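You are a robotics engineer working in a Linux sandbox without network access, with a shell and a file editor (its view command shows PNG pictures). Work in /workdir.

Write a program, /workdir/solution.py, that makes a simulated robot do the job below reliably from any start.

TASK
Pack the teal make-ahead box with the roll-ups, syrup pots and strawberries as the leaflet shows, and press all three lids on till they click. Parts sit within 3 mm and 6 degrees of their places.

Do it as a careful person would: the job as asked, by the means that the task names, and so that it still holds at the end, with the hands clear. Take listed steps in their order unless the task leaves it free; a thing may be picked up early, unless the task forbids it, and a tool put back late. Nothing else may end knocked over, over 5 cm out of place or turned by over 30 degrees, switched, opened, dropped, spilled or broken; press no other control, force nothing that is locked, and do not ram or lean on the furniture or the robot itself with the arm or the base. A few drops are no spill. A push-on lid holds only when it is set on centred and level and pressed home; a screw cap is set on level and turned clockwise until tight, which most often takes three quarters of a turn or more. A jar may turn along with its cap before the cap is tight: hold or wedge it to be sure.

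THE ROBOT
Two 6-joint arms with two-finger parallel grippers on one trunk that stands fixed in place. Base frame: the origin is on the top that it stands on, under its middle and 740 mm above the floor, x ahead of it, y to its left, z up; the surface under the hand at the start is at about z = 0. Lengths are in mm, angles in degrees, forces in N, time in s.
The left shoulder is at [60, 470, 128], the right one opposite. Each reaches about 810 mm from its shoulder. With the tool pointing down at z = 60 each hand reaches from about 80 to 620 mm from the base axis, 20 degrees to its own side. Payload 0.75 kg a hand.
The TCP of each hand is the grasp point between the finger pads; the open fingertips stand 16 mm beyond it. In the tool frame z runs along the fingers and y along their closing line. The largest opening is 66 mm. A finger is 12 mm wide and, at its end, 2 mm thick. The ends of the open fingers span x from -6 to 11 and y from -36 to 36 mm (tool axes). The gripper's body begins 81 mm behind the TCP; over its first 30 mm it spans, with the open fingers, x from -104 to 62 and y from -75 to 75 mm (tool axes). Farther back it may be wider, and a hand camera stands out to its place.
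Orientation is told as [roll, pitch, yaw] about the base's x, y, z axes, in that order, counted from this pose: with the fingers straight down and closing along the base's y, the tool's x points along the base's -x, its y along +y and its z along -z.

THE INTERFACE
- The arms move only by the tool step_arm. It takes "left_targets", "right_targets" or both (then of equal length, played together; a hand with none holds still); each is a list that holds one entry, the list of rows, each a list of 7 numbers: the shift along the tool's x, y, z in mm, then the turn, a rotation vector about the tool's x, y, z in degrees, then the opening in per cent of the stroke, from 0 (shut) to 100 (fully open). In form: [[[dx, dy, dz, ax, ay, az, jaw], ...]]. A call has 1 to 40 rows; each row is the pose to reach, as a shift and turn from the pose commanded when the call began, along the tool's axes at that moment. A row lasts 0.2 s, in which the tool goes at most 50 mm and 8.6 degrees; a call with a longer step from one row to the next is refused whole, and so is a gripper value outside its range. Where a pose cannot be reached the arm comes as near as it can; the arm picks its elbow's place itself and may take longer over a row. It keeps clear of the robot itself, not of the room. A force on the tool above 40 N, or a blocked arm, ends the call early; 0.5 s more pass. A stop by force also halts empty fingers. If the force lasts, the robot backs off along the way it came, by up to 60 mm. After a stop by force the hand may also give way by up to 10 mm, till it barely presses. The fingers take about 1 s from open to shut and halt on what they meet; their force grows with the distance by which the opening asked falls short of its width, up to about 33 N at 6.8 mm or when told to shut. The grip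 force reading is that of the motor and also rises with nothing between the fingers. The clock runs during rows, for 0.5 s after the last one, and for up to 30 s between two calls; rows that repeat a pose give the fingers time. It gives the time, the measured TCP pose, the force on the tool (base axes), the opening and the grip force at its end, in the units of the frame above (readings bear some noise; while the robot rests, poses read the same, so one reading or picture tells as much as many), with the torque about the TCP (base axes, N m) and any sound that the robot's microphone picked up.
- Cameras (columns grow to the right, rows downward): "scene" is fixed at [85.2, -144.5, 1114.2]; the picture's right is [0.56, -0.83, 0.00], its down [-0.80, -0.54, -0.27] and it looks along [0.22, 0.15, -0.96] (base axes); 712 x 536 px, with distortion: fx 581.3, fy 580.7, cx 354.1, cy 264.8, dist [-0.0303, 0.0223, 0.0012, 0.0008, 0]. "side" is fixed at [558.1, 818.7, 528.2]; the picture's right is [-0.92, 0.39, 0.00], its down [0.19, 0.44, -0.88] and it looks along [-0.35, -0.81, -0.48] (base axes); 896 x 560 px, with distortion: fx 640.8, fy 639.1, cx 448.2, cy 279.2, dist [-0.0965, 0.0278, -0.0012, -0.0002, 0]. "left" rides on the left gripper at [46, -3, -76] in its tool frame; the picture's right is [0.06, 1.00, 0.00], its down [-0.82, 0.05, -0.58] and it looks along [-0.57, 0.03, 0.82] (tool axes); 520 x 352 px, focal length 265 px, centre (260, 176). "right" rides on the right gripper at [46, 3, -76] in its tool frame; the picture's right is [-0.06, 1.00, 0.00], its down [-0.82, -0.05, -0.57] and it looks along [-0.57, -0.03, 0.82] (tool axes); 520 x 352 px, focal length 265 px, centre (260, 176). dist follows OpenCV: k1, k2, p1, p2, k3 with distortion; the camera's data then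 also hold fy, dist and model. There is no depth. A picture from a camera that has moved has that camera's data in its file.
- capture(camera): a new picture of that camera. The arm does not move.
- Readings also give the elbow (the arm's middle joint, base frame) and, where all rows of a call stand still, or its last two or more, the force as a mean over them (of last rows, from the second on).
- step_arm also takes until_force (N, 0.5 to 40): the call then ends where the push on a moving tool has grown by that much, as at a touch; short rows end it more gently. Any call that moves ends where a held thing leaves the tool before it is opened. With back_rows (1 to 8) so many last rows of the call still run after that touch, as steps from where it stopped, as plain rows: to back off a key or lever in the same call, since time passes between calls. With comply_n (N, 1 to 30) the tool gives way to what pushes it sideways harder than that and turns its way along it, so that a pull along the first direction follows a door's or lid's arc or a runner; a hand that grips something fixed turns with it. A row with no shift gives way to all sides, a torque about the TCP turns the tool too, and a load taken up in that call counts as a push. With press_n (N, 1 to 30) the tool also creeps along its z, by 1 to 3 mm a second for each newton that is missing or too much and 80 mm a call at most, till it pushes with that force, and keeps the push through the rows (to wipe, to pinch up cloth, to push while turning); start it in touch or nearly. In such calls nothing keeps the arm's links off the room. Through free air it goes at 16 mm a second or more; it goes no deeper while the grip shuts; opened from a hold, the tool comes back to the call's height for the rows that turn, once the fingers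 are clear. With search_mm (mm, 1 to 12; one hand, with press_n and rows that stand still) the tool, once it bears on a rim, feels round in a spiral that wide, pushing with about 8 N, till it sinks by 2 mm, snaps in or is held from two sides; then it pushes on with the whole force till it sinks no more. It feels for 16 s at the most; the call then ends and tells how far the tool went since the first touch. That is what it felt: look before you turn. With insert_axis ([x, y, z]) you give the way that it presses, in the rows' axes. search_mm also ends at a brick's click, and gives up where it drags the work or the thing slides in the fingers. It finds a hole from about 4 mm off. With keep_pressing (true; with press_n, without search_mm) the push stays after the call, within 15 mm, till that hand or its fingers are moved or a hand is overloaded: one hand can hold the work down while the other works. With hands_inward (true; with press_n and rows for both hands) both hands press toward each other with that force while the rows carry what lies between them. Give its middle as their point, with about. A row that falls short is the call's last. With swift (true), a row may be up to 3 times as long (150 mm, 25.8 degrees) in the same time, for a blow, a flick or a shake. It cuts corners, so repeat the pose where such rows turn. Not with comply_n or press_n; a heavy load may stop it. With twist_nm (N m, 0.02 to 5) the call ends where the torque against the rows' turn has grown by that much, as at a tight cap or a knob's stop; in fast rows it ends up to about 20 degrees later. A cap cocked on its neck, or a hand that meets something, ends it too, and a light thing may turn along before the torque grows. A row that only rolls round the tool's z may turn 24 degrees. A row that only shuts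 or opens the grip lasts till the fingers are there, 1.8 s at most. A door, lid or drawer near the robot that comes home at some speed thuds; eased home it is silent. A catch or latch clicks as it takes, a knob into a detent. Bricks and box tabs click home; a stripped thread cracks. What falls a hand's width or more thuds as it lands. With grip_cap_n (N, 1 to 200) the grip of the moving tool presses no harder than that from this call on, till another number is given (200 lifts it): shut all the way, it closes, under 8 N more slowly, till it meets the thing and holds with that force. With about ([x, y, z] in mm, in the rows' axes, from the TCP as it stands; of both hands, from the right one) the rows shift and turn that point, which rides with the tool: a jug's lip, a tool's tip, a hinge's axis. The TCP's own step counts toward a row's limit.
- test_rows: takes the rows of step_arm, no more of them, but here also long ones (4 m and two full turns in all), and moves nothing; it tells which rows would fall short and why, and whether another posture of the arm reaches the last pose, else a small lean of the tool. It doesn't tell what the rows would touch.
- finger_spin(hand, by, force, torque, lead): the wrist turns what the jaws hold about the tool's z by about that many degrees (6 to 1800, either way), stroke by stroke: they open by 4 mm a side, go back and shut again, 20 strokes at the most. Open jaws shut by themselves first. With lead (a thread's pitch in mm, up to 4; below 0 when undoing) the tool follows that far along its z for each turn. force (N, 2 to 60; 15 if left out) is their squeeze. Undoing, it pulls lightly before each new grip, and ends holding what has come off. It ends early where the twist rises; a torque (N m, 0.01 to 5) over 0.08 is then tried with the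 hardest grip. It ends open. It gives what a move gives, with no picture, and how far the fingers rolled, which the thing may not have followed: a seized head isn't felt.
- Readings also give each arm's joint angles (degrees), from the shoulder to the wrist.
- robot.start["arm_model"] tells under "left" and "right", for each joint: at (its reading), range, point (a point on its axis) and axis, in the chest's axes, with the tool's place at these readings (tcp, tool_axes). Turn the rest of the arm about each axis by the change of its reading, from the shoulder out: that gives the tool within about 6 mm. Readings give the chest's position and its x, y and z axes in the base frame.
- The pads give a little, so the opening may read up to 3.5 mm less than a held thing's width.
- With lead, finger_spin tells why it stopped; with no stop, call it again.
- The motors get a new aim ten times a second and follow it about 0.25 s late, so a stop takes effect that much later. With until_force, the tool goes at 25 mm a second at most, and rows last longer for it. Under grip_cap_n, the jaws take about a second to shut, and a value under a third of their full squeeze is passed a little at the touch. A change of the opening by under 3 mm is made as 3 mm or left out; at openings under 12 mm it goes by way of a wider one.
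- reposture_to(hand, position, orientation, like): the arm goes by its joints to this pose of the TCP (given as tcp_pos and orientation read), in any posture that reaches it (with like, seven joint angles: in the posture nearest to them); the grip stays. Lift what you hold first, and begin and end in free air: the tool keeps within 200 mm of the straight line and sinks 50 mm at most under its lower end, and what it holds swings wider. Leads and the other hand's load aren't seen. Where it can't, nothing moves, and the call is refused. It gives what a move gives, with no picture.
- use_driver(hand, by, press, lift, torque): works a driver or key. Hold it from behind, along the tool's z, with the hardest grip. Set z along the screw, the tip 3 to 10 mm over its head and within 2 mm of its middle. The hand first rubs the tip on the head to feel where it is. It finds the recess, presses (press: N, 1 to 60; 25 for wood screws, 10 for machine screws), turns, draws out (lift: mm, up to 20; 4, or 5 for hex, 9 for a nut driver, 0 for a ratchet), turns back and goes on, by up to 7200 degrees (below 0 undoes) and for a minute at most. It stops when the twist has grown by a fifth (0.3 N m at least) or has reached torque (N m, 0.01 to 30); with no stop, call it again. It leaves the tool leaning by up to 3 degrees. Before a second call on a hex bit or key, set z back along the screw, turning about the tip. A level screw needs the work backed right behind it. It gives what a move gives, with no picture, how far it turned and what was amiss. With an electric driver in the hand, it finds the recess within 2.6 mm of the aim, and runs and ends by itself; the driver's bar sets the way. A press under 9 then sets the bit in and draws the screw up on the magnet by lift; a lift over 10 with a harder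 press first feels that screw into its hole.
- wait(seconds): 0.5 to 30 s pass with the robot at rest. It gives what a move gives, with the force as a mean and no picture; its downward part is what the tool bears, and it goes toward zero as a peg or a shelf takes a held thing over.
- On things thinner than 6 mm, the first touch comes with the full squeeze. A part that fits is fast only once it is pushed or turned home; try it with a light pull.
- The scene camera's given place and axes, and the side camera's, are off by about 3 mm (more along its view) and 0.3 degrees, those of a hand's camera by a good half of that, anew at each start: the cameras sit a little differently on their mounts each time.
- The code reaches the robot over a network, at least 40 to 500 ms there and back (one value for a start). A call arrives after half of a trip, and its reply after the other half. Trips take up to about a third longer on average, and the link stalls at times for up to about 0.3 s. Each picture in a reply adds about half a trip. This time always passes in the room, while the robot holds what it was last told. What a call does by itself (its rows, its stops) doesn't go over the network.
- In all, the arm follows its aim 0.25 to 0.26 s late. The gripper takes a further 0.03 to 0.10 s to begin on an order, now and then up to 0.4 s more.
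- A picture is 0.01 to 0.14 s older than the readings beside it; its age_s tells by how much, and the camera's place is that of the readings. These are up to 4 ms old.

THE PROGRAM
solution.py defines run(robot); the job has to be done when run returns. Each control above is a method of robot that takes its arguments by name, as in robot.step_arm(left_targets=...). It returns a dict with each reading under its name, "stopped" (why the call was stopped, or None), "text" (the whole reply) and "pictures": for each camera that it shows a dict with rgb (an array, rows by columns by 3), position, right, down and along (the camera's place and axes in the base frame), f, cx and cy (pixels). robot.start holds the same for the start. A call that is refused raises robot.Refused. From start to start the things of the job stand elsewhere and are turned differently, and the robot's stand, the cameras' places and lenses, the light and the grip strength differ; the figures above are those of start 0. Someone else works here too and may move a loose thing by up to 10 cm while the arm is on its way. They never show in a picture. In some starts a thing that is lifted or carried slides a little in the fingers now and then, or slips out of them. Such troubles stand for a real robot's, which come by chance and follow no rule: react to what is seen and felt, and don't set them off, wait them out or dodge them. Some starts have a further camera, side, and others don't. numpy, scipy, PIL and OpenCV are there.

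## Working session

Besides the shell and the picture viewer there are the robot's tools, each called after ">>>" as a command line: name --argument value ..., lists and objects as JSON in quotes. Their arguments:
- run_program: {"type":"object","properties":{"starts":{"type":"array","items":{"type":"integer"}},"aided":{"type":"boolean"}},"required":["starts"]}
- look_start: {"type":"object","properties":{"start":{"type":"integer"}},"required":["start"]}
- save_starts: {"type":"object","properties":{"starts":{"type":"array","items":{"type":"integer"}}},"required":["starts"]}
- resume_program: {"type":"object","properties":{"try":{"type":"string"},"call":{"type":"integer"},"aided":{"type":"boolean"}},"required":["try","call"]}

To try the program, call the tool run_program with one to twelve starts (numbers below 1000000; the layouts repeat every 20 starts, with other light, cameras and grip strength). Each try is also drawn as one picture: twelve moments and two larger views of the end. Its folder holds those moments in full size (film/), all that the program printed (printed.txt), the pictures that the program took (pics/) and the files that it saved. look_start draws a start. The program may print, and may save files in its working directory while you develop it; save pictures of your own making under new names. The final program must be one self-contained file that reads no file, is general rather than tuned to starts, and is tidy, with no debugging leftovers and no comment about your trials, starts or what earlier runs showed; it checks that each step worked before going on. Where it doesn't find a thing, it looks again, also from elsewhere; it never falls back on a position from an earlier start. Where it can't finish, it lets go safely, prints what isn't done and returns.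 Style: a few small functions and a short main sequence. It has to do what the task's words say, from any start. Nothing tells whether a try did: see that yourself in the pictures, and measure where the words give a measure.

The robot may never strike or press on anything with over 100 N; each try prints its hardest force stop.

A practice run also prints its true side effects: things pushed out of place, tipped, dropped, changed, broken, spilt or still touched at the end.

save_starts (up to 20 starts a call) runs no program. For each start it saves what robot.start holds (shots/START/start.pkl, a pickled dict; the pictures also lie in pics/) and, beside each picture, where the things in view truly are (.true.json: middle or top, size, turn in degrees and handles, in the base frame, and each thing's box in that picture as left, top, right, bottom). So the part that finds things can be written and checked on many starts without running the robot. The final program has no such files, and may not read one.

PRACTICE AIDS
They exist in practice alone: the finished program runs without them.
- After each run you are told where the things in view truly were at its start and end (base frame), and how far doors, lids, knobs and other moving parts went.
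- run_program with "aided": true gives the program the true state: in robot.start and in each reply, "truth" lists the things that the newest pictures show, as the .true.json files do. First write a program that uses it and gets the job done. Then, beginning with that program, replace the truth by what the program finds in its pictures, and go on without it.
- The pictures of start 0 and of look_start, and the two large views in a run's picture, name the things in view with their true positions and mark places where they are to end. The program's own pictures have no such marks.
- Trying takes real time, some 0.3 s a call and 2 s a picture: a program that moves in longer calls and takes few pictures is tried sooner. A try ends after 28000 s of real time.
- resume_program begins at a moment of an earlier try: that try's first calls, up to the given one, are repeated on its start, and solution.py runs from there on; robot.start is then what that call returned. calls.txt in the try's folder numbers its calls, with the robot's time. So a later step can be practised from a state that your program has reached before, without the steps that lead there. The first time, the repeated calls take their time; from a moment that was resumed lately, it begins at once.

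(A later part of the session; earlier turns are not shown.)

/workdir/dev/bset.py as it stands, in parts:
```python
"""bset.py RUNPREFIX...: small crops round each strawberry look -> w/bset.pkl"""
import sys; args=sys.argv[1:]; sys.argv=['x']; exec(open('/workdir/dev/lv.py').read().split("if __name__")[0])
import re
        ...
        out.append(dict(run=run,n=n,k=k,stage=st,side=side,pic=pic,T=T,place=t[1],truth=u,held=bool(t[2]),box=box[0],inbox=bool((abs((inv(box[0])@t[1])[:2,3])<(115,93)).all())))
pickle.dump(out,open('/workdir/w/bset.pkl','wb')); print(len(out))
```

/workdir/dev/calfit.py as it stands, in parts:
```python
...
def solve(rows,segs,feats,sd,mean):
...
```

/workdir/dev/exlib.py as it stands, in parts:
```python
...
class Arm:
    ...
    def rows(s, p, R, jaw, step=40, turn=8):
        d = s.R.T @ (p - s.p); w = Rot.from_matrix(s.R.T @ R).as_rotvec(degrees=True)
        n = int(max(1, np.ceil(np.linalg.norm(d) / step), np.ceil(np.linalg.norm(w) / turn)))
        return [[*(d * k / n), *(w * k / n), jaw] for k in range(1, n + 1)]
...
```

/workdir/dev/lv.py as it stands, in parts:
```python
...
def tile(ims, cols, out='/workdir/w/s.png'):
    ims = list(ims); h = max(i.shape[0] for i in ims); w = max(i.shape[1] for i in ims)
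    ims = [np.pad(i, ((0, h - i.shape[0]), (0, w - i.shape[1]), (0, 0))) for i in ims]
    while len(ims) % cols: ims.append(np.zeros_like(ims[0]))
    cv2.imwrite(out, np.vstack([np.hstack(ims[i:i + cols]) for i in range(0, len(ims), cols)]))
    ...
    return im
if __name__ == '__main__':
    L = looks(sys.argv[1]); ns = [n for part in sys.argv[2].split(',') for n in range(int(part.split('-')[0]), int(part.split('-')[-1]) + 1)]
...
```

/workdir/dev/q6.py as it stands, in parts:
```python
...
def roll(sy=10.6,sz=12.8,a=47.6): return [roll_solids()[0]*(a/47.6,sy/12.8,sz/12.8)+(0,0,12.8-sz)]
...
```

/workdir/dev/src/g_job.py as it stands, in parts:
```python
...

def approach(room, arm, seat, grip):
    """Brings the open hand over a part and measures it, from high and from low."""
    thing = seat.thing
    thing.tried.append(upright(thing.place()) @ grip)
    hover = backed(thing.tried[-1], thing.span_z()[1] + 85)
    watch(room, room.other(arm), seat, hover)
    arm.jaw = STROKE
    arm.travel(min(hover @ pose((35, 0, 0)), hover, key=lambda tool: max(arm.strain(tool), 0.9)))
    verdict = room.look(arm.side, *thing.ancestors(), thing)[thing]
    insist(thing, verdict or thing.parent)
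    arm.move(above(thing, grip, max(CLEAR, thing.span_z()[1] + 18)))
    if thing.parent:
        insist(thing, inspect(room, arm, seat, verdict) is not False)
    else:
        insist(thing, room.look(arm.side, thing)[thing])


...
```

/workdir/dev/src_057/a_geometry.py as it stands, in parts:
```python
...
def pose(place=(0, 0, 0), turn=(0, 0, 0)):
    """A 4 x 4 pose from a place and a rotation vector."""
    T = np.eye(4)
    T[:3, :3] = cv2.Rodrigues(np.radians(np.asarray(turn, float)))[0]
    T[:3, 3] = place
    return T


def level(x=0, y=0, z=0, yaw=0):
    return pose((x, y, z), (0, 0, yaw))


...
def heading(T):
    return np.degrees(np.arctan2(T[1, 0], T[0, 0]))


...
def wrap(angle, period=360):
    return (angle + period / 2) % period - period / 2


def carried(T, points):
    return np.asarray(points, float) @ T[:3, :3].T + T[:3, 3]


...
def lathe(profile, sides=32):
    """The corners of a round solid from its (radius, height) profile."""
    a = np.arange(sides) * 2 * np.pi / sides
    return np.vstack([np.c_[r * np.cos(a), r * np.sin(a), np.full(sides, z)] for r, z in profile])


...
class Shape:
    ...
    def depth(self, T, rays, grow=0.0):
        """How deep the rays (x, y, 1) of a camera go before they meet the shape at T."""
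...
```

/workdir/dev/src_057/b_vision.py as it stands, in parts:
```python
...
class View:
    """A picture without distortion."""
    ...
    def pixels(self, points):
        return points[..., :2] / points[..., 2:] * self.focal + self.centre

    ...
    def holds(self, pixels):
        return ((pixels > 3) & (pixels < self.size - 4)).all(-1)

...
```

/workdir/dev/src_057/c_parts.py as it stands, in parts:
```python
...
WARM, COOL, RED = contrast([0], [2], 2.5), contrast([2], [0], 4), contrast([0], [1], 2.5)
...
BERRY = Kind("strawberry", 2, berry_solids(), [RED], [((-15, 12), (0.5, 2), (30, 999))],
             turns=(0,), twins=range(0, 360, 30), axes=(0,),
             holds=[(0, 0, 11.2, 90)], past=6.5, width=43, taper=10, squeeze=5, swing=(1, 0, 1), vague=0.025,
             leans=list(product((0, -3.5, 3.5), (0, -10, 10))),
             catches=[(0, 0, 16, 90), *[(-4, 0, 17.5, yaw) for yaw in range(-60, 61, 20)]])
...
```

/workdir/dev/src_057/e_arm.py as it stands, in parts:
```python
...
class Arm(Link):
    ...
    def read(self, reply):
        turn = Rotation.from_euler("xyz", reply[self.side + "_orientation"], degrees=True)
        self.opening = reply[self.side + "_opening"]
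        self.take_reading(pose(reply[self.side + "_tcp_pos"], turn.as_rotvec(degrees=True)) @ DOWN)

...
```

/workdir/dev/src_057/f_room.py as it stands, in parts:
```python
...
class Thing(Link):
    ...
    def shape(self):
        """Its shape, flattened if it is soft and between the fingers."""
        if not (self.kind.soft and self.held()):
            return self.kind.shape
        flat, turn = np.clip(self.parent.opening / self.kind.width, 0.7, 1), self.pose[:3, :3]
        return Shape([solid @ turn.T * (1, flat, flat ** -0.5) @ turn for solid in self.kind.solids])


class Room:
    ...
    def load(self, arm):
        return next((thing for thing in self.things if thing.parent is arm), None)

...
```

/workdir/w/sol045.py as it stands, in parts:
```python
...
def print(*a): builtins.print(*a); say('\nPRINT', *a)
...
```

```bash
cd /workdir && cat > dev/skin2.py <<'E'
import sys; args=sys.argv[1:]; sys.argv=['x']; exec(open('/workdir/dev/lv.py').read().split("if __name__")[0])
D=pickle.load(open('/workdir/w/bset.pkl','rb'))
PROFILE=[(7.4, -18.5), (11.1, -17.5), (15.1, -12), (16.6, -5), (15.4, 2), (13.2, 9), (9.7, 16),(5.6, 22), (1.5, 23.6)]
LYING=level(-0.95, -0.3, 14.2, -9.3) @ pose(turn=(0, 24.2, 0))
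xs=np.arange(-16,20,.4); rs=np.interp(xs,*np.array(PROFILE).T[::-1])
N=240
SKIN=carried(LYING,lathe(zip(rs,xs),N)[:,[2,0,1]]).reshape(len(xs),N,3)
NORMALS=np.cross(np.gradient(SKIN,axis=1),np.gradient(SKIN,axis=0)); NORMALS/=norm(NORMALS,axis=2,keepdims=True)
blur=lambda a,s: ndimage.gaussian_filter(a,s,mode=('nearest','wrap'))
def skin(d,mode=0):
    view=View(d['pic']); T=d['T']
    points=carried(T,SKIN); facing=-(NORMALS@T[:3,:3].T*points).sum(-1)/norm(points,axis=2)
    colours=view.colours(view.pixels(points)); r,g,b=np.moveaxis(colours,-1,0)
    seeds=[(g-b)/(r+20),np.log(g+10),(g-.7*b)/(r+20),(g-b)/(r-b+20).clip(10)][mode]
    seeds=seeds-blur(seeds,4); seeds/=np.sqrt(blur(seeds**2,5))+1e-3
    w=np.clip(4*facing-1.2,0,1)*np.clip(4*blur(RED(colours),4)-2,0,1)
    return seeds*w,w
if __name__=='__main__':
    ims=[]
    for k in (0,1):
      for pat in args:
        S=[d for d in D if d['run'].startswith(pat) and not d['inbox'] and d['stage']=='grasp' and not d['held'] and d['truth']['tilt']<2]
        S=[d for d in S if (inv(d['T'])[1,3]>0)==k][:3]
        for d in S:
            m=np.roll(skin(d)[0],N//4,1)[:,N//6:-N//6]; im=np.repeat(cv2.resize((128+45*m).clip(0,255).astype(np.uint8),None,fx=3,fy=3,interpolation=cv2.INTER_CUBIC)[...,None],3,2)
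            cv2.putText(im,'%s k%d y%.0f'%(d['run'][4:],d['k'],d['place'][1,3]),(3,15),0,.5,(0,255,255),1); ims.append(im)
    tile(ims,3)
E
python3 dev/skin2.py 058 055
```

```text
(no output)
```

View /workdir/w/s.png

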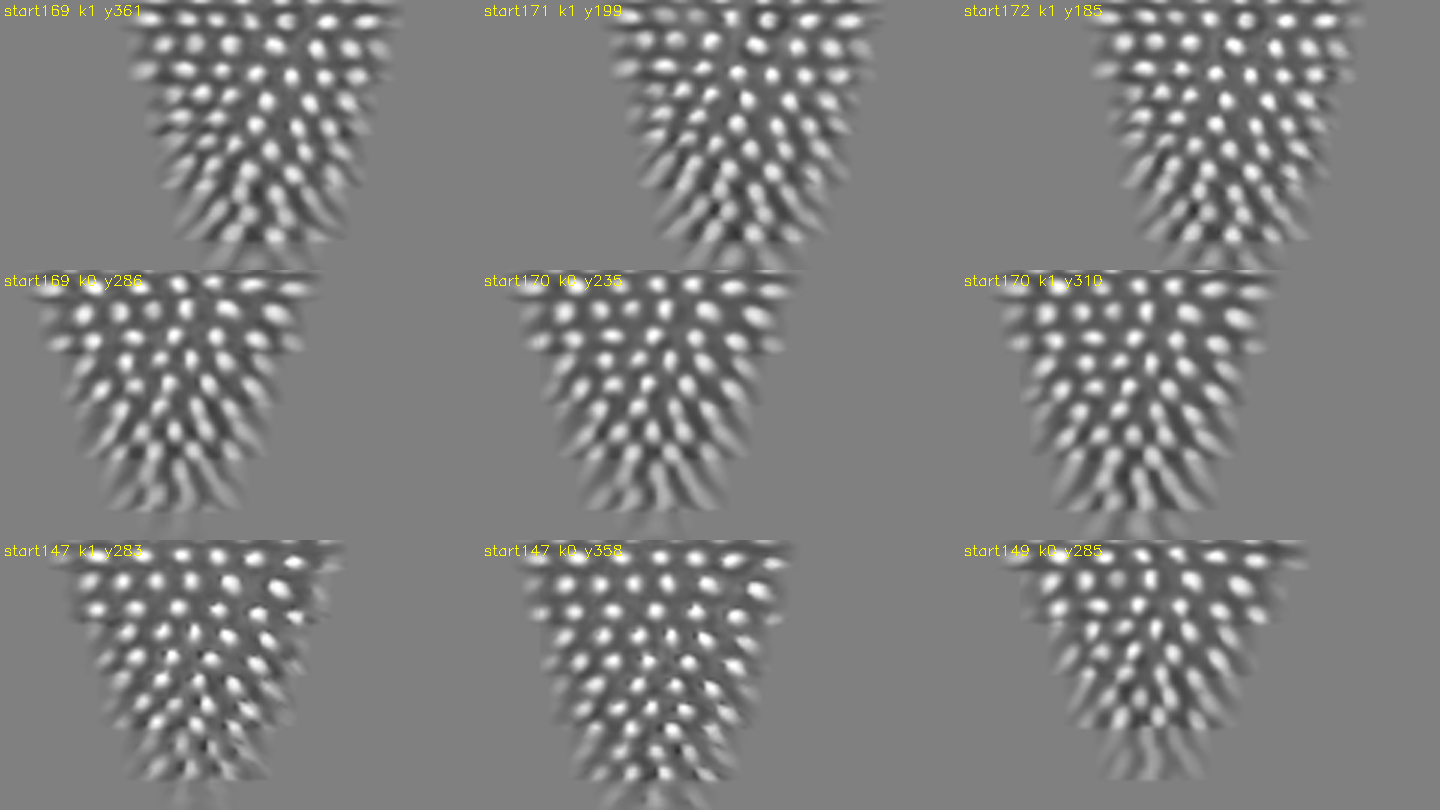

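```bash
cd /workdir && cat > dev/skin3.py <<'E'
exec(open('/workdir/dev/skin2.py').read().split("if __name__")[0])
def compare(a,b,dx=3):
    F=lambda m:np.fft.rfft2(m,(len(m)+8,N))
    cc=lambda p,q:np.fft.fftshift(np.fft.irfft2(F(q)*F(p).conj()))
    sa,wa=a; sb,wb=b
    z=cc(sa,sb)/(cc(wa,wb).clip(0)+300)
    m=len(z)//2; z=z[m-dx:m+dx+1].max(0)
    ang=(np.arange(N)-N//2)*360/N; z=np.where(abs(ang)<70,z,-1)
    j=z.argmax(); far=z.copy(); far[max(j-6,0):j+7]=0
    return ang[j],z[j],far.max()
def pairs(mode,stage='approach'):
    ref={}; rows=[]
    for d in D:
        key=d['run'],d['k']
        if d['held']: continue
        if not d['inbox'] and d['stage']=='grasp' and key not in ref and d['truth']['tilt']<3: ref[key]=skin(d,mode),d
        elif key in ref and d['stage']==stage and d['inbox']:
            same=(inv(d['T'])[1,3]>0)==(inv(ref[key][1]['T'])[1,3]>0)
            rows.append((d['run'],d['n'],same,norm(d['T'][:3,3]),d['truth']['tilt'],*compare(ref[key][0],skin(d,mode))))
    return rows
def report(rows):
    for near in (1,0):
      for same in (1,0):
        R=[r for r in rows if (r[3]<185)==near and r[2]==same]; print('near' if near else 'far','same' if same else 'opposite',len(R))
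        for t in (0,18,29,39):
            a=np.array([r[5:8] for r in R if r[4]==t])
            if len(a)==0: continue
            med=np.median(a[:,0]); print('  tilt',t,len(a),'median',med,'outliers',(abs(a[:,0]-med)>8).sum(),'angle',np.percentile(a[:,0],[10,90]),'ncc',np.percentile(a[:,1],[2,10,50,90]),'second',np.percentile(a[:,2],[10,50,90,98]))
if __name__=='__main__':
    for mode in map(int,args): print('MODE',mode); report(pairs(mode))
E
python3 dev/skin3.py 0 1 2
```

```text
Traceback (most recent call last):
  File "/workdir/dev/skin3.py", line 1, in <module>
    exec(open('/workdir/dev/skin2.py').read().split("if __name__")[0])
    ~~~~^^^^^^^^^^^^^^^^^^^^^^^^^^^^^^^^^^^^^^^^^^^^^^^^^^^^^^^^^^^^^^
  File "<string>", line 1
    import sys; args=sys.argv[1:]; sys.argv=['x']; exec(open('/workdir/dev/lv.py').read().split("
                                                                                                ^
SyntaxError: unterminated string literal (detected at line 1)
```

```bash
cd /workdir && sed -i '1s/.*/exec(open("\/workdir\/dev\/skin2.py").read().rsplit("if __name__",1)[0])/' dev/skin3.py && python3 dev/skin3.py 0 1 2
```

```text
MODE 0
near same 133
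  tilt 0 65 median 0.0 outliers 0 angle [-1.5  1.5] ncc [0.4  0.6  0.7  0.77] second [0.51 0.56 0.6  0.61]
  tilt 18 9 median 34.5 outliers 4 angle [24.9 55.5] ncc [0.22 0.26 0.28 0.42] second [0.23 0.27 0.31 0.33]
  tilt 29 13 median 15.0 outliers 4 angle [-18.   16.2] ncc [0.3  0.32 0.37 0.52] second [0.27 0.29 0.49 0.54]
  tilt 39 8 median 36.0 outliers 2 angle [-19.2  37.5] ncc [0.23 0.23 0.43 0.64] second [0.22 0.34 0.47 0.49]
near opposite 193
  tilt 0 101 median 21.0 outliers 78 angle [-30.  51.] ncc [0.32 0.37 0.43 0.48] second [0.35 0.39 0.46 0.47]
  tilt 18 12 median 58.5 outliers 0 angle [55.65 60.  ] ncc [0.28 0.31 0.42 0.51] second [0.22 0.27 0.29 0.31]
  tilt 29 13 median 64.5 outliers 2 angle [-34.5  66. ] ncc [0.15 0.17 0.4  0.46] second [0.16 0.31 0.37 0.38]
  tilt 39 29 median 43.5 outliers 5 angle [40.5 63. ] ncc [0.25 0.37 0.53 0.73] second [0.29 0.48 0.55 0.58]
far same 165
  tilt 0 96 median -1.5 outliers 1 angle [-4.5  1.5] ncc [0.31 0.37 0.5  0.64] second [0.3  0.4  0.49 0.51]
  tilt 18 10 median 33.75 outliers 7 angle [-38.85  54.15] ncc [0.18 0.2  0.25 0.33] second [0.18 0.23 0.26 0.28]
  tilt 29 15 median 13.5 outliers 5 angle [-15.   14.4] ncc [0.26 0.28 0.32 0.44] second [0.2  0.25 0.39 0.47]
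  tilt 39 8 median 24.75 outliers 8 angle [-13.05  36.  ] ncc [0.16 0.2  0.3  0.55] second [0.18 0.24 0.41 0.41]
far opposite 244
  tilt 0 143 median 21.0 outliers 108 angle [-32.7  51. ] ncc [0.23 0.28 0.34 0.41] second [0.25 0.3  0.38 0.42]
  tilt 18 14 median 58.5 outliers 1 angle [57.  61.5] ncc [0.23 0.27 0.36 0.4 ] second [0.17 0.22 0.25 0.26]
  tilt 29 14 median 63.0 outliers 6 angle [10.95 67.5 ] ncc [0.15 0.2  0.31 0.39] second [0.14 0.26 0.32 0.34]
  tilt 39 33 median 43.5 outliers 5 angle [40.5 57.6] ncc [0.29 0.32 0.49 0.63] second [0.3  0.41 0.47 0.5 ]
MODE 1
near same 133
  tilt 0 65 median 0.0 outliers 6 angle [-1.5  3. ] ncc [0.29 0.36 0.46 0.61] second [0.31 0.38 0.49 0.52]
  tilt 18 9 median 34.5 outliers 5 angle [14.4 54.3] ncc [0.19 0.2  0.24 0.3 ] second [0.18 0.21 0.26 0.29]
  tilt 29 13 median 0.0 outliers 11 angle [-67.2  16.2] ncc [0.17 0.17 0.19 0.29] second [0.16 0.18 0.28 0.3 ]
  tilt 39 8 median 7.5 outliers 6 angle [-59.85  45.6 ] ncc [0.16 0.17 0.27 0.34] second [0.15 0.2  0.26 0.28]
near opposite 193
  tilt 0 101 median -39.0 outliers 93 angle [-54.   3.] ncc [0.28 0.33 0.37 0.45] second [0.29 0.33 0.36 0.4 ]
  tilt 18 12 median 57.0 outliers 2 angle [-39.15  59.85] ncc [0.21 0.23 0.26 0.28] second [0.19 0.21 0.23 0.24]
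  tilt 29 13 median 18.0 outliers 11 angle [-57.   64.5] ncc [0.13 0.15 0.18 0.23] second [0.13 0.16 0.22 0.29]
  tilt 39 29 median 42.0 outliers 13 angle [-47.7  61.5] ncc [0.21 0.23 0.31 0.48] second [0.2  0.26 0.35 0.4 ]
far same 165
  tilt 0 96 median -1.5 outliers 15 angle [-3.    3.75] ncc [0.23 0.29 0.4  0.56] second [0.23 0.34 0.45 0.5 ]
  tilt 18 10 median 33.75 outliers 7 angle [-3.45 55.65] ncc [0.16 0.18 0.25 0.31] second [0.15 0.22 0.27 0.29]
  tilt 29 15 median 0.0 outliers 13 angle [-69.   23.1] ncc [0.16 0.17 0.2  0.28] second [0.15 0.17 0.26 0.3 ]
  tilt 39 8 median -2.25 outliers 8 angle [-32.4   43.65] ncc [0.15 0.16 0.2  0.34] second [0.15 0.19 0.25 0.25]
far opposite 244
  tilt 0 143 median 1.5 outliers 55 angle [-49.5   5.7] ncc [0.28 0.31 0.35 0.43] second [0.27 0.32 0.37 0.4 ]
  tilt 18 14 median 58.5 outliers 4 angle [-46.5   61.05] ncc [0.22 0.23 0.25 0.29] second [0.19 0.21 0.23 0.28]
  tilt 29 14 median 18.0 outliers 10 angle [-42.6   64.05] ncc [0.16 0.17 0.21 0.23] second [0.16 0.18 0.21 0.25]
  tilt 39 33 median 42.0 outliers 19 angle [-46.2  57. ] ncc [0.18 0.25 0.3  0.46] second [0.19 0.26 0.36 0.4 ]
MODE 2
near same 133
  tilt 0 65 median 0.0 outliers 1 angle [-1.5  1.5] ncc [0.4  0.63 0.73 0.78] second [0.5  0.56 0.6  0.62]
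  tilt 18 9 median 34.5 outliers 4 angle [13.2 55.5] ncc [0.22 0.24 0.3  0.39] second [0.19 0.28 0.3  0.3 ]
  tilt 29 13 median 15.0 outliers 4 angle [-18.  15.] ncc [0.27 0.28 0.33 0.5 ] second [0.25 0.26 0.46 0.49]
  tilt 39 8 median 35.25 outliers 3 angle [-19.2   39.75] ncc [0.19 0.21 0.37 0.6 ] second [0.18 0.3  0.43 0.45]
near opposite 193
  tilt 0 101 median 3.0 outliers 8 angle [1.5 6. ] ncc [0.33 0.41 0.47 0.52] second [0.38 0.43 0.47 0.49]
  tilt 18 12 median 58.5 outliers 0 angle [55.65 60.  ] ncc [0.28 0.29 0.4  0.47] second [0.21 0.24 0.27 0.28]
  tilt 29 13 median 64.5 outliers 4 angle [15.6 66. ] ncc [0.14 0.18 0.34 0.38] second [0.17 0.24 0.33 0.34]
  tilt 39 29 median 42.0 outliers 8 angle [24.3 61.5] ncc [0.23 0.34 0.5  0.7 ] second [0.27 0.42 0.53 0.57]
far same 165
  tilt 0 96 median -1.5 outliers 1 angle [-3.75  1.5 ] ncc [0.36 0.44 0.58 0.69] second [0.36 0.45 0.54 0.56]
  tilt 18 10 median 33.0 outliers 6 angle [-38.85  52.8 ] ncc [0.18 0.2  0.28 0.36] second [0.17 0.27 0.29 0.3 ]
  tilt 29 15 median 12.0 outliers 5 angle [-15.9  13.5] ncc [0.25 0.26 0.29 0.45] second [0.21 0.24 0.39 0.46]
  tilt 39 8 median 36.0 outliers 5 angle [-29.85  60.9 ] ncc [0.17 0.18 0.26 0.56] second [0.17 0.2  0.4  0.41]
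far opposite 244
  tilt 0 143 median 3.0 outliers 38 angle [-1.2 22.5] ncc [0.29 0.34 0.4  0.52] second [0.32 0.38 0.47 0.51]
  tilt 18 14 median 58.5 outliers 1 angle [57.  61.5] ncc [0.25 0.29 0.37 0.42] second [0.21 0.23 0.25 0.28]
  tilt 29 14 median 63.0 outliers 6 angle [-5.1  67.05] ncc [0.14 0.18 0.28 0.36] second [0.17 0.22 0.3  0.32]
  tilt 39 33 median 43.5 outliers 7 angle [40.5 61.2] ncc [0.21 0.32 0.47 0.63] second [0.27 0.37 0.48 0.53]
```

```bash
cd /workdir && cat > dev/skin4.py <<'E'
exec(open("/workdir/dev/skin2.py").read().rsplit("if __name__",1)[0])
ims=[]
for k in (0,1):
  for t in (0,18,29,39):
    S=[d for d in D if d['inbox'] and d['stage']=='grasp' and not d['held'] and d['truth']['tilt']==t and (inv(d['T'])[1,3]>0)==k]
    S=S or [d for d in D if d['inbox'] and d['stage']=='approach' and not d['held'] and d['truth']['tilt']==t and (inv(d['T'])[1,3]>0)==k and norm(d['T'][:3,3])<185]
    for d in S[-2:]:
        m=np.roll(skin(d,2)[0],N//4,1)[:,N//5:-N//5]; im=np.repeat(cv2.resize((128+45*m).clip(0,255).astype(np.uint8),None,fx=2.6,fy=2.6,interpolation=cv2.INTER_CUBIC)[...,None],3,2)
        e=(inv(d['place'])@np.r_[d['truth']['centre'],1])
        cv2.putText(im,'%s s%d t%d dyaw %.0f'%(d['run'][9:],k,t,wrap(d['truth']['yaw']-heading(d['place']))),(3,225),0,.5,(0,255,255),1); ims.append(im)
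tile(ims,4)
E
python3 dev/skin4.py
```

```text
(no output)
```

View /workdir/w/s.png

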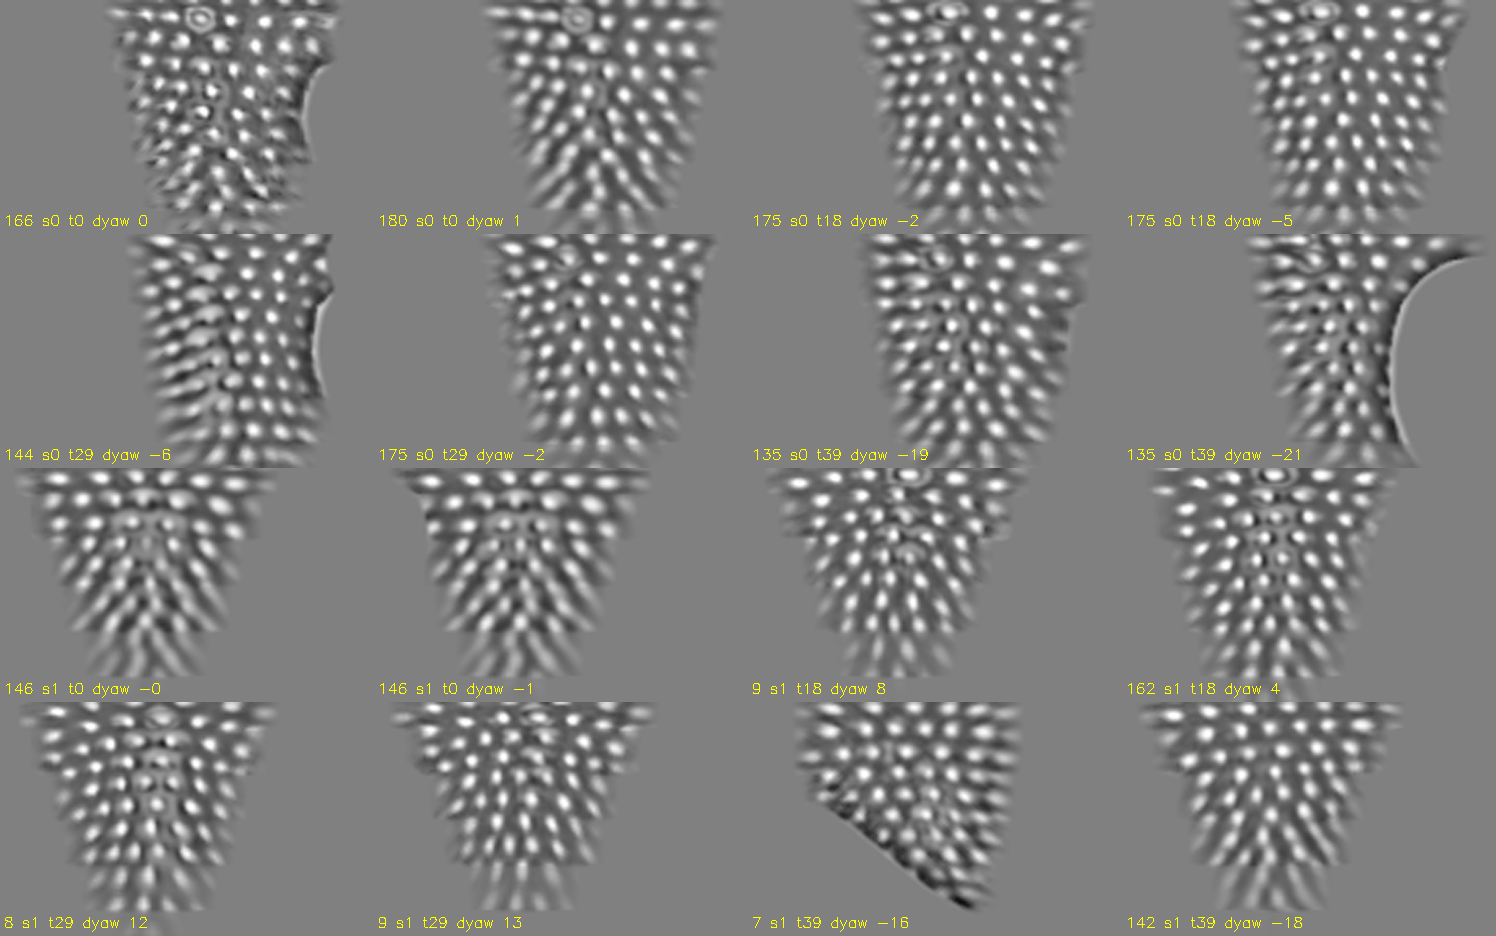

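```bash
cd /workdir && cat runs/05[2367]*/trace.txt | grep "^UNDO" | sort | uniq -c | sort -rn | head -24 | tr '\n' ';'; echo; cat runs/05[2367]*/trace.txt | grep "^RES" | awk '{print substr($3,1,3), $NF}' | sed 's/^[0-9.]* /ins /' | sort | uniq -c | sort -k2,2 -k1rn | awk '$1>1' | tr '\n' ';'
cat > dev/seeds.py <<'E'
import sys; args=sys.argv[1:]; sys.argv=['x']; exec(open('/workdir/dev/lv.py').read().split("if __name"+"__")[0])
D=pickle.load(open('/workdir/w/bset.pkl','rb'))
MID=np.array([-3,0,15.])
def spots(view,T):
    r,g,b=np.moveaxis(view.image,-1,0); mm=view.focal/carried(T,MID)[2]
    s=(g-.7*b)/(r+20); s=s-cv2.GaussianBlur(s,(0,0),1.2*mm)
    return s/(np.sqrt(cv2.GaussianBlur(s*s,(0,0),2*mm))+1e-3),mm
def seeds(view,T):
    s,mm=spots(view,T); px=np.argwhere((s==ndimage.maximum_filter(s,3))&(s>.8))[:,::-1]
    px=px[view.holds(px)]; v,u=px[:,1],px[:,0]
    px=px+np.c_[(s[v,u-1]-s[v,u+1])/(s[v,u-1]-2*s[v,u]+s[v,u+1]),(s[v-1,u]-s[v+1,u])/(s[v-1,u]-2*s[v,u]+s[v+1,u])]/2
    rays=view.rays(px); ok=np.isfinite(BERRY.shape.depth(T,rays,-2))
    return carried(inv(T),rays[ok]*BERRY.shape.depth(T,rays[ok])[:,None])
def score(view,s,T,P,R,t):
    Q=np.einsum('hij,nj->hni',R,P-MID); N=Q/norm(Q,axis=2,keepdims=True); C=carried(T,Q+MID+t[:,None])
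    w=np.clip(-(N@T[:3,:3].T*C).sum(-1)/norm(C,axis=2)-.35,0,.3)
    val=cv2.remap(s,view.pixels(C).astype(np.float32),None,cv2.INTER_LINEAR)
    return (val*w).sum(1)/(w.sum(1)+1)
def search(view,T,P,keep=12):
    s,mm=spots(view,T); rnd=np.random.default_rng(0)
    G=np.array(list(product(range(-60,61,3),range(-21,7,3),range(-9,10,3),(-1,0,1),(-1,0,1))),float)
    def ev(G):
        R=Rotation.from_rotvec(G[:,:1]*[[.9,-.147,-.41]],degrees=True); R=(Rotation.from_rotvec(np.c_[0*G[:,0],G[:,1:3]],degrees=True)*R).as_matrix()
        return np.concatenate([score(view,s,T,P,R[k:k+9000],np.c_[G[k:k+9000,3:5],0*G[k:k+9000,0]]) for k in range(0,len(G),9000)]),R
    z,R=ev(G)
    for sd in (1,.6,.3):
        G=G[np.argsort(-z)[:60]]; G=np.r_[G,np.repeat(G,40,0)+rnd.normal(size=(2400,5))*sd*(1.5,1.5,1.5,.4,.4)]; z,R=ev(G)
    k=z.argmax(); return G[k],z[k],R[k]
if __name__=='__main__':
    ref={}; cnt={}
    for d in D:
        key=d['run'],d['k']
        if d['held']: continue
        if not d['inbox'] and d['stage']=='grasp' and key not in ref and d['truth']['tilt']<3: ref[key]=seeds(View(d['pic']),d['T']),d
        elif key in ref and d['inbox'] and norm(d['T'][:3,3])<185:
            same=(inv(d['T'])[1,3]>0)==(inv(ref[key][1]['T'])[1,3]>0); t=d['truth']['tilt']
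            cnt[t,same]=cnt.get((t,same),0)+1
            if cnt[t,same]>6 or t not in (0,18,29,39,25): continue
            g,z,R=search(View(d['pic']),d['T'],ref[key][0])
            print('t',t,'same' if same else 'opp ',d['run'][9:],len(ref[key][0]),g.round(1),'z %.2f tilt %.0f yaw %.0f (true %.0f)'%(z,np.degrees(np.arccos(R[2,2])),heading(R),wrap(d['truth']['yaw']-heading(d['place']))))
E
time python3 dev/seeds.py | sort -s -k2,2n -k3,3
```

```text
     88 UNDO 29 29 0;     34 UNDO 29 29 29;     33 UNDO 18 -18 29;     21 UNDO 18 18 0;     10 UNDO 29 29 18;      6 UNDO 39 39 86;      6 UNDO 39 -39 0;      4 UNDO 39 39 90;      3 UNDO 39 39 0;      1 UNDO 8 8 0;      1 UNDO 29 29 8;      1 UNDO 27 27 0;      1 UNDO 19 19 0;      1 UNDO 18 -18 18;
    166 hop 0;     44 hop 18;     23 hop 29;      3 hop 23;      2 hop 17;      2 hop 20;    386 ins 0;     18 ins 18;     18 ins 29;      3 ins 17;      3 ins 39;      2 ins 1;t 0 opp  106 56 [-5.   3.7 -2.3 -0.3 -1.9] z 1.59 tilt 6 yaw -0 (true -0)
t 0 opp  106 57 [-4.7  1.8 -2.5 -0.1 -2. ] z 1.38 tilt 5 yaw -1 (true -1)
t 0 opp  108 60 [-5.2 -3.  -3.2  1.  -2. ] z 1.46 tilt 5 yaw -1 (true 0)
t 0 opp  108 55 [-7.3 -0.4 -3.1  0.1 -2.2] z 1.63 tilt 7 yaw -0 (true -0)
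t 0 opp  110 59 [-2.1  2.  -1.6 -0.  -1.8] z 1.40 tilt 3 yaw -1 (true -1)
t 0 opp  111 58 [-5.2 -2.6 -3.9  0.5 -2. ] z 1.63 tilt 5 yaw -2 (true -1)
t 0 same 107 61 [ 0.9 -0.4  0.6  0.5 -0. ] z 1.90 tilt 1 yaw 0 (true -1)
t 0 same 107 59 [ 1.5 -0.   0.7 -0.1  0.2] z 1.87 tilt 1 yaw 0 (true -0)
t 0 same 109 57 [ 2.   1.   1.1 -0.   0.5] z 1.93 tilt 2 yaw 0 (true -1)
t 0 same 109 61 [ 1.8  0.9  1.1 -0.5  0.4] z 1.85 tilt 2 yaw 0 (true -0)
t 0 same 113 61 [ 1.5  0.4  1.4  0.  -0. ] z 1.76 tilt 1 yaw 1 (true -1)
t 0 same 114 59 [-1.1 -0.4  0.5  0.3 -0.3] z 2.15 tilt 1 yaw 1 (true -1)
t 18 opp  0 57 [-19.   -7.3  -7.1   0.2  -1.7] z 1.51 tilt 18 yaw 0 (true 0)
t 18 opp  0 57 [62.4  6.2  4.8  1.7  0.7] z 1.64 tilt 54 yaw -21 (true 1)
t 18 opp  3 57 [56.8 -8.5 -5.9  2.  -0. ] z 1.61 tilt 55 yaw -30 (true -6)
t 18 opp  3 57 [52.4 -7.3 -2.6  1.6 -0.2] z 1.45 tilt 51 yaw -25 (true -4)
t 18 opp  3 57 [53.5 -6.5 -2.6  1.7  0.1] z 1.45 tilt 51 yaw -25 (true -4)
t 18 opp  3 57 [60.  -6.7 -3.2  1.7  1.3] z 1.50 tilt 57 yaw -28 (true -5)
t 18 same 2 57 [-11.8 -14.5   2.1  -1.    0.1] z 2.17 tilt 17 yaw 7 (true 7)
t 18 same 2 57 [-12.8 -14.7   2.2  -1.   -0. ] z 2.41 tilt 18 yaw 7 (true 7)
t 18 same 2 57 [-11.1 -16.1   3.1  -0.8   0.2] z 2.17 tilt 18 yaw 8 (true 7)
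t 18 same 8 60 [-10.5 -13.3   1.2  -0.9  -0.1] z 1.77 tilt 15 yaw 5 (true 8)
t 18 same 8 60 [-10.4 -13.7   1.   -0.8  -0.1] z 2.05 tilt 16 yaw 5 (true 7)
t 18 same 9 62 [-10.2 -14.5   4.3  -0.5   0.1] z 1.89 tilt 16 yaw 9 (true 8)
t 25 opp  4 58 [24.   3.2 -0.6 -1.3 -0.7] z 1.26 tilt 21 yaw -11 (true -15)
t 25 opp  4 58 [-42.8 -14.5  -3.8  -1.   -1.5] z 1.23 tilt 41 yaw 10 (true -15)
t 25 opp  4 58 [26.5  0.2  1.8 -0.5 -0.2] z 1.82 tilt 24 yaw -10 (true -12)
t 25 opp  4 58 [28.3 -1.1  1.4 -0.1 -0.6] z 1.90 tilt 26 yaw -11 (true -12)
t 25 opp  5 59 [-45.7 -16.1  -2.1  -0.6  -1.5] z 1.16 tilt 44 yaw 13 (true -14)
t 25 opp  5 59 [-41.9 -14.8  -1.6  -0.6  -2. ] z 0.97 tilt 40 yaw 12 (true -14)
t 25 same 135 57 [27.2 -1.9  1.4 -0.4  0.7] z 2.17 tilt 25 yaw -10 (true -11)
t 25 same 135 57 [23.8 -0.9  0.3 -0.5  0. ] z 2.41 tilt 22 yaw -10 (true -12)
t 29 opp  111 58 [50.9 -9.4 -6.   1.4  1.6] z 1.66 tilt 50 yaw -28 (true -2)
t 29 opp  111 58 [-35.9 -18.8 -11.9  -1.2  -2. ] z 1.78 tilt 35 yaw 1 (true -2)
t 29 opp  111 58 [49.1 -8.9 -7.4  1.7  1. ] z 1.66 tilt 49 yaw -28 (true -3)
t 29 opp  0 65 [49.8 -8.4 -4.9  1.6  1.3] z 1.60 tilt 49 yaw -26 (true -1)
t 29 opp  0 57 [50.1 -7.8 -4.2  1.6  1.8] z 1.58 tilt 49 yaw -26 (true -1)
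t 29 opp  1 59 [-61.9 -13.5  10.2  -1.3  -0.5] z 0.86 tilt 59 yaw 27 (true -17)
t 29 same 118 56 [-27.  -20.9   3.6  -0.6  -1. ] z 1.67 tilt 31 yaw 14 (true 12)
t 29 same 118 56 [-26.5 -22.1   5.1  -0.2  -1. ] z 1.82 tilt 32 yaw 15 (true 13)
t 29 same 118 56 [-27.3 -21.9   3.7  -0.2  -1. ] z 1.71 tilt 32 yaw 14 (true 13)
t 29 same 0 57 [-26.8 -20.9   5.5  -0.1  -1. ] z 1.73 tilt 31 yaw 16 (true 15)
t 29 same 0 57 [-26.8 -21.3   6.4  -0.1  -1.3] z 1.96 tilt 32 yaw 17 (true 16)
t 29 same 1 59 [-25.1 -21.7   2.3  -0.8  -0.2] z 1.77 tilt 30 yaw 12 (true 11)
t 39 opp  0 65 [22.9  3.2 -7.4  1.7 -1.2] z 1.31 tilt 20 yaw -17 (true 7)
t 39 opp  0 65 [24.4  3.4 -7.2  1.6 -1.1] z 1.40 tilt 21 yaw -18 (true 7)
t 39 opp  0 57 [41.5 -2.8 -1.7 -1.   0.1] z 2.10 tilt 39 yaw -19 (true -21)
t 39 opp  0 57 [42.1 -2.1 -1.1 -1.1 -0.2] z 2.22 tilt 39 yaw -19 (true -21)
t 39 opp  1 61 [40.4 -2.4 -1.  -0.2  0.6] z 2.05 tilt 38 yaw -18 (true -20)
t 39 opp  1 61 [40.6 -0.9  0.  -0.3  0.4] z 2.18 tilt 37 yaw -17 (true -19)
t 39 same 0 57 [40.4 -4.8 -0.5 -0.6  1.6] z 2.05 tilt 38 yaw -18 (true -21)
t 39 same 0 57 [39.9 -3.1 -0.8 -1.2  1.3] z 2.16 tilt 37 yaw -18 (true -20)
t 39 same 1 59 [-59.6 -24.6   9.9   1.3  -1.7] z 1.04 tilt 61 yaw 27 (true 27)
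t 39 same 1 59 [ 42.2 -20.2  14.8   1.6   1.1] z 1.49 tilt 46 yaw -4 (true 25)
t 39 same 3 57 [40.2 -3.3 -2.8 -0.3  1.5] z 1.28 tilt 38 yaw -20 (true -22)
t 39 same 3 57 [41.3 -3.3 -2.9 -0.7  2. ] z 1.31 tilt 39 yaw -21 (true -23)
real	0m24.933s
user	0m22.474s
sys	0m1.664s
```

```bash
cd /workdir && cat > dev/seedba.py <<'E'
exec(open("/workdir/dev/seeds.py").read().rsplit("if __name__",1)[0])
from scipy.spatial import cKDTree
def blobs(view,T):
    s,mm=spots(view,T); px=np.argwhere((s==ndimage.maximum_filter(s,3))&(s>.8))[:,::-1]
    px=px[view.holds(px)]; v,u=px[:,1],px[:,0]
    px=px+np.c_[(s[v,u-1]-s[v,u+1])/(s[v,u-1]-2*s[v,u]+s[v,u+1]),(s[v-1,u]-s[v+1,u])/(s[v-1,u]-2*s[v,u]+s[v+1,u])]/2
    rays=view.rays(px); return rays[np.isfinite(BERRY.shape.depth(T,rays,-1.5))]
S=[d for d in D if not d['held'] and d['truth']['tilt']<1 and norm(d['T'][:3,3])<170]
rnd=np.random.default_rng(1); S=[S[i] for i in rnd.permutation(len(S))[:260]]
for d in S: d['rays']=blobs(View(d['pic']),d['T']); e=inv(d['T'])[:3,3]-MID; d['ang']=np.degrees(np.arctan2(e[1],e[2]))
print(np.percentile([d['ang'] for d in S],[0,10,25,50,75,90,100]))
S.sort(key=lambda d:d['ang']); k0=len(S)//4
onto=lambda d:carried(inv(d['T']),d['rays']*BERRY.shape.depth(d['T'],d['rays'])[:,None])
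P=onto(S[k0]); order=sorted(range(len(S)),key=lambda k:abs(S[k]['ang']-S[k0]['ang']))
def assoc(d,P,tol):
    for it in range(4):
        C=carried(d['T'],P); e=inv(d['T'])[:3,3]-P; front=((P-MID)*e).sum(1)/norm(P-MID,axis=1)/norm(e,axis=1)>.3
        dist,j=cKDTree(d['rays'][:,:2]).query(C[:,:2]/C[:,2:]); ok=front&(dist*C[:,2]<tol)
        if it<3: d['T']=pose(np.r_[np.median((d['rays'][j[ok],:2]*C[ok,2:]-C[ok,:2]),0),0])@d['T']
    return np.flatnonzero(ok),j[ok]
for d in S: d['T0']=d['T'].copy()
for upto in (10,30,60,100,130,140,160,200,260,260,260):
    A=np.zeros((len(P),3,3)); b=np.zeros((len(P),3)); n=np.zeros(len(P)); new=[]; res=[]
    for k in order[:upto]:
        d=S[k]; i,j=assoc(d,P,1.0); B=inv(d['T']); w=d['rays'][j]@B[:3,:3].T; w/=norm(w,axis=1,keepdims=True); M=np.eye(3)-w[:,:,None]*w[:,None]
        A[i]+=M; b[i]+=M@B[:3,3]; n[i]+=1; res+=list(norm(np.einsum('nij,nj->ni',M,P[i]-B[:3,3]),axis=1))
        new+=list(np.delete(onto(d),j,0))
    Pn=np.linalg.solve(A+.05*np.eye(3),(b+.05*P)[...,None])[...,0]; keep=n>=max(3,upto*.06); P=Pn[keep]; n=n[keep]; A=A[keep]
    new=np.array(new); t=cKDTree(new); c=np.array([len(x) for x in t.query_ball_point(new,.7)]); m=len(P)
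    for k in np.argsort(-c):
        if c[k]>=max(4,upto*.06) and norm(P-new[k],axis=1).min()>1.8: P=np.r_[P,new[k:k+1]]
    print(upto,m,len(P),'res %.2f'%np.median(res))
P=P[:m]; good=np.linalg.eigvalsh(A)[:,0]>4; pickle.dump((P,good),open('/workdir/w/seeds3d.pkl','wb'))
gap=np.array([(p@BERRY.shape.planes[0][:,:3].T+BERRY.shape.planes[0][:,3]).max() for p in P])
for p,g,c in sorted(zip(P[good].tolist(),gap[good],n[good])): print('%5.1f %5.1f %5.1f gap %4.1f n%d'%(*p,g,c),end=' | ')
print(); 
for lo,hi in((-90,0),(0,90)): print(np.mean([(inv(d['T0'])@d['T'])[:3,3] for d in S if lo<d['ang']<hi],0),np.std([(inv(d['T0'])@d['T'])[:3,3] for d in S if lo<d['ang']<hi],0))
E
time python3 dev/seedba.py
```

```text
[-31.83 -11.86  19.25  20.43  21.12  22.21  32.29]
10 48 64 res 0.11
30 53 70 res 0.10
60 59 77 res 0.10
100 66 77 res 0.10
130 66 77 res 0.10
140 65 78 res 0.10
160 67 81 res 0.11
200 70 95 res 0.11
260 79 106 res 0.11
260 90 105 res 0.12
260 91 107 res 0.12
-17.4  -0.2  24.0 gap  0.4 n196 | -17.4  -0.2  24.0 gap  0.4 n196 | -16.9  -4.1  26.5 gap  0.5 n77 | -16.6   2.7  27.3 gap  1.4 n109 | -15.6  -1.3  29.8 gap  1.3 n138 | -15.2   1.4  29.8 gap  1.2 n92 | -14.1  -6.9  27.6 gap -0.5 n144 | -13.6  -5.1  31.2 gap  1.4 n153 | -12.6  -2.2  32.4 gap  1.3 n211 | -12.3   9.4  29.2 gap  0.5 n206 | -11.9   1.8  32.5 gap  1.0 n212 | -11.9   5.8  31.2 gap  0.5 n214 | -10.5  -8.4  30.5 gap  1.2 n50 |  -8.9  -4.4  33.0 gap  1.5 n212 |  -8.4  11.4  28.7 gap  0.6 n203 |  -8.2  -0.4  33.3 gap  1.0 n210 |  -7.9   7.5  31.1 gap  0.3 n215 |  -7.9   3.9  32.5 gap  0.5 n215 |  -6.4  -8.9  30.9 gap  1.2 n52 |  -4.9  -4.0  33.0 gap  0.9 n210 |  -4.5  10.6  29.1 gap  0.1 n206 |  -4.3   1.8  32.7 gap  0.2 n209 |  -4.2   6.8  31.0 gap -0.2 n214 |  -3.9   5.9  33.0 gap  1.3 n52 |  -1.7  -7.0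  31.5 gap  1.2 n196 |  -0.9  -2.5  32.2 gap  0.7 n213 |  -0.7   8.0  29.2 gap -0.4 n210 |  -0.5   2.6  31.4 gap -0.1 n210 |   2.0  -4.1  30.7 gap  0.6 n212 |   2.2   9.2  26.9 gap -0.5 n205 |   2.5   5.3  28.9 gap -0.5 n213 |   2.6   1.0  30.3 gap -0.1 n212 |   3.8  -8.2  27.9 gap  0.8 n45 |   4.9  -3.2  28.9 gap  0.5 n213 |   5.0   7.5  25.8 gap -0.5 n207 |   5.3   2.4  27.9 gap -0.5 n210 |   7.3  -5.3  27.0 gap  0.7 n198 |   7.5   7.7  23.3 gap -0.5 n194 |   7.7  -0.7  27.0 gap  0.1 n215 |   7.8   3.4  25.6 gap -0.5 n214 |  10.0  -2.8  25.1 gap  0.4 n212 |  10.2   1.8  24.1 gap -0.2 n211 |  12.3  -2.0  22.8 gap  0.0 n45 | 
[ 0.38 -0.5  -0.35] [0.22 0.52 0.41]
[ 0.06  0.1  -0.08] [0.21 0.18 0.14]
real	0m3.544s
user	0m3.286s
sys	0m0.293s
```

```bash
cd /workdir && cat > dev/seedfit.py <<'E'
exec(open("/workdir/dev/seeds.py").read().rsplit("if __name__",1)[0])
from scipy.optimize import least_squares
P,good=pickle.load(open('/workdir/w/seeds3d.pkl','rb')); P=P[good]
pl=BERRY.shape.planes[0]
def gap(p,v): 
    q=carried(inv(pose(MID)@pose(v[:3],v[3:6])@pose(-MID)),p); return (q@pl[:,:3].T+pl[:,3]).max(1)
for name,mask in (('shift',[1,1,1,0,0,0]),('yz',[0,1,1,0,0,0]),('all',[1]*6)):
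    r=least_squares(lambda v:np.r_[gap(P,v*mask),.05*v],np.zeros(6)); print(name,r.x*mask,gap(P,r.x*mask).std(),abs(gap(P,r.x*mask)).max())
E
python3 dev/seedfit.py
```

```text
shift [-0.71 -0.75  0.72  0.    0.    0.  ] 0.4296572347108463 1.719230242202599
yz [ 0.   -0.83  0.64  0.    0.    0.  ] 0.558387741485892 1.3969222104155534
all [-0.71 -0.85  0.73 -5.82  0.55  0.64] 0.41805373671671997 1.6201229716144034
```

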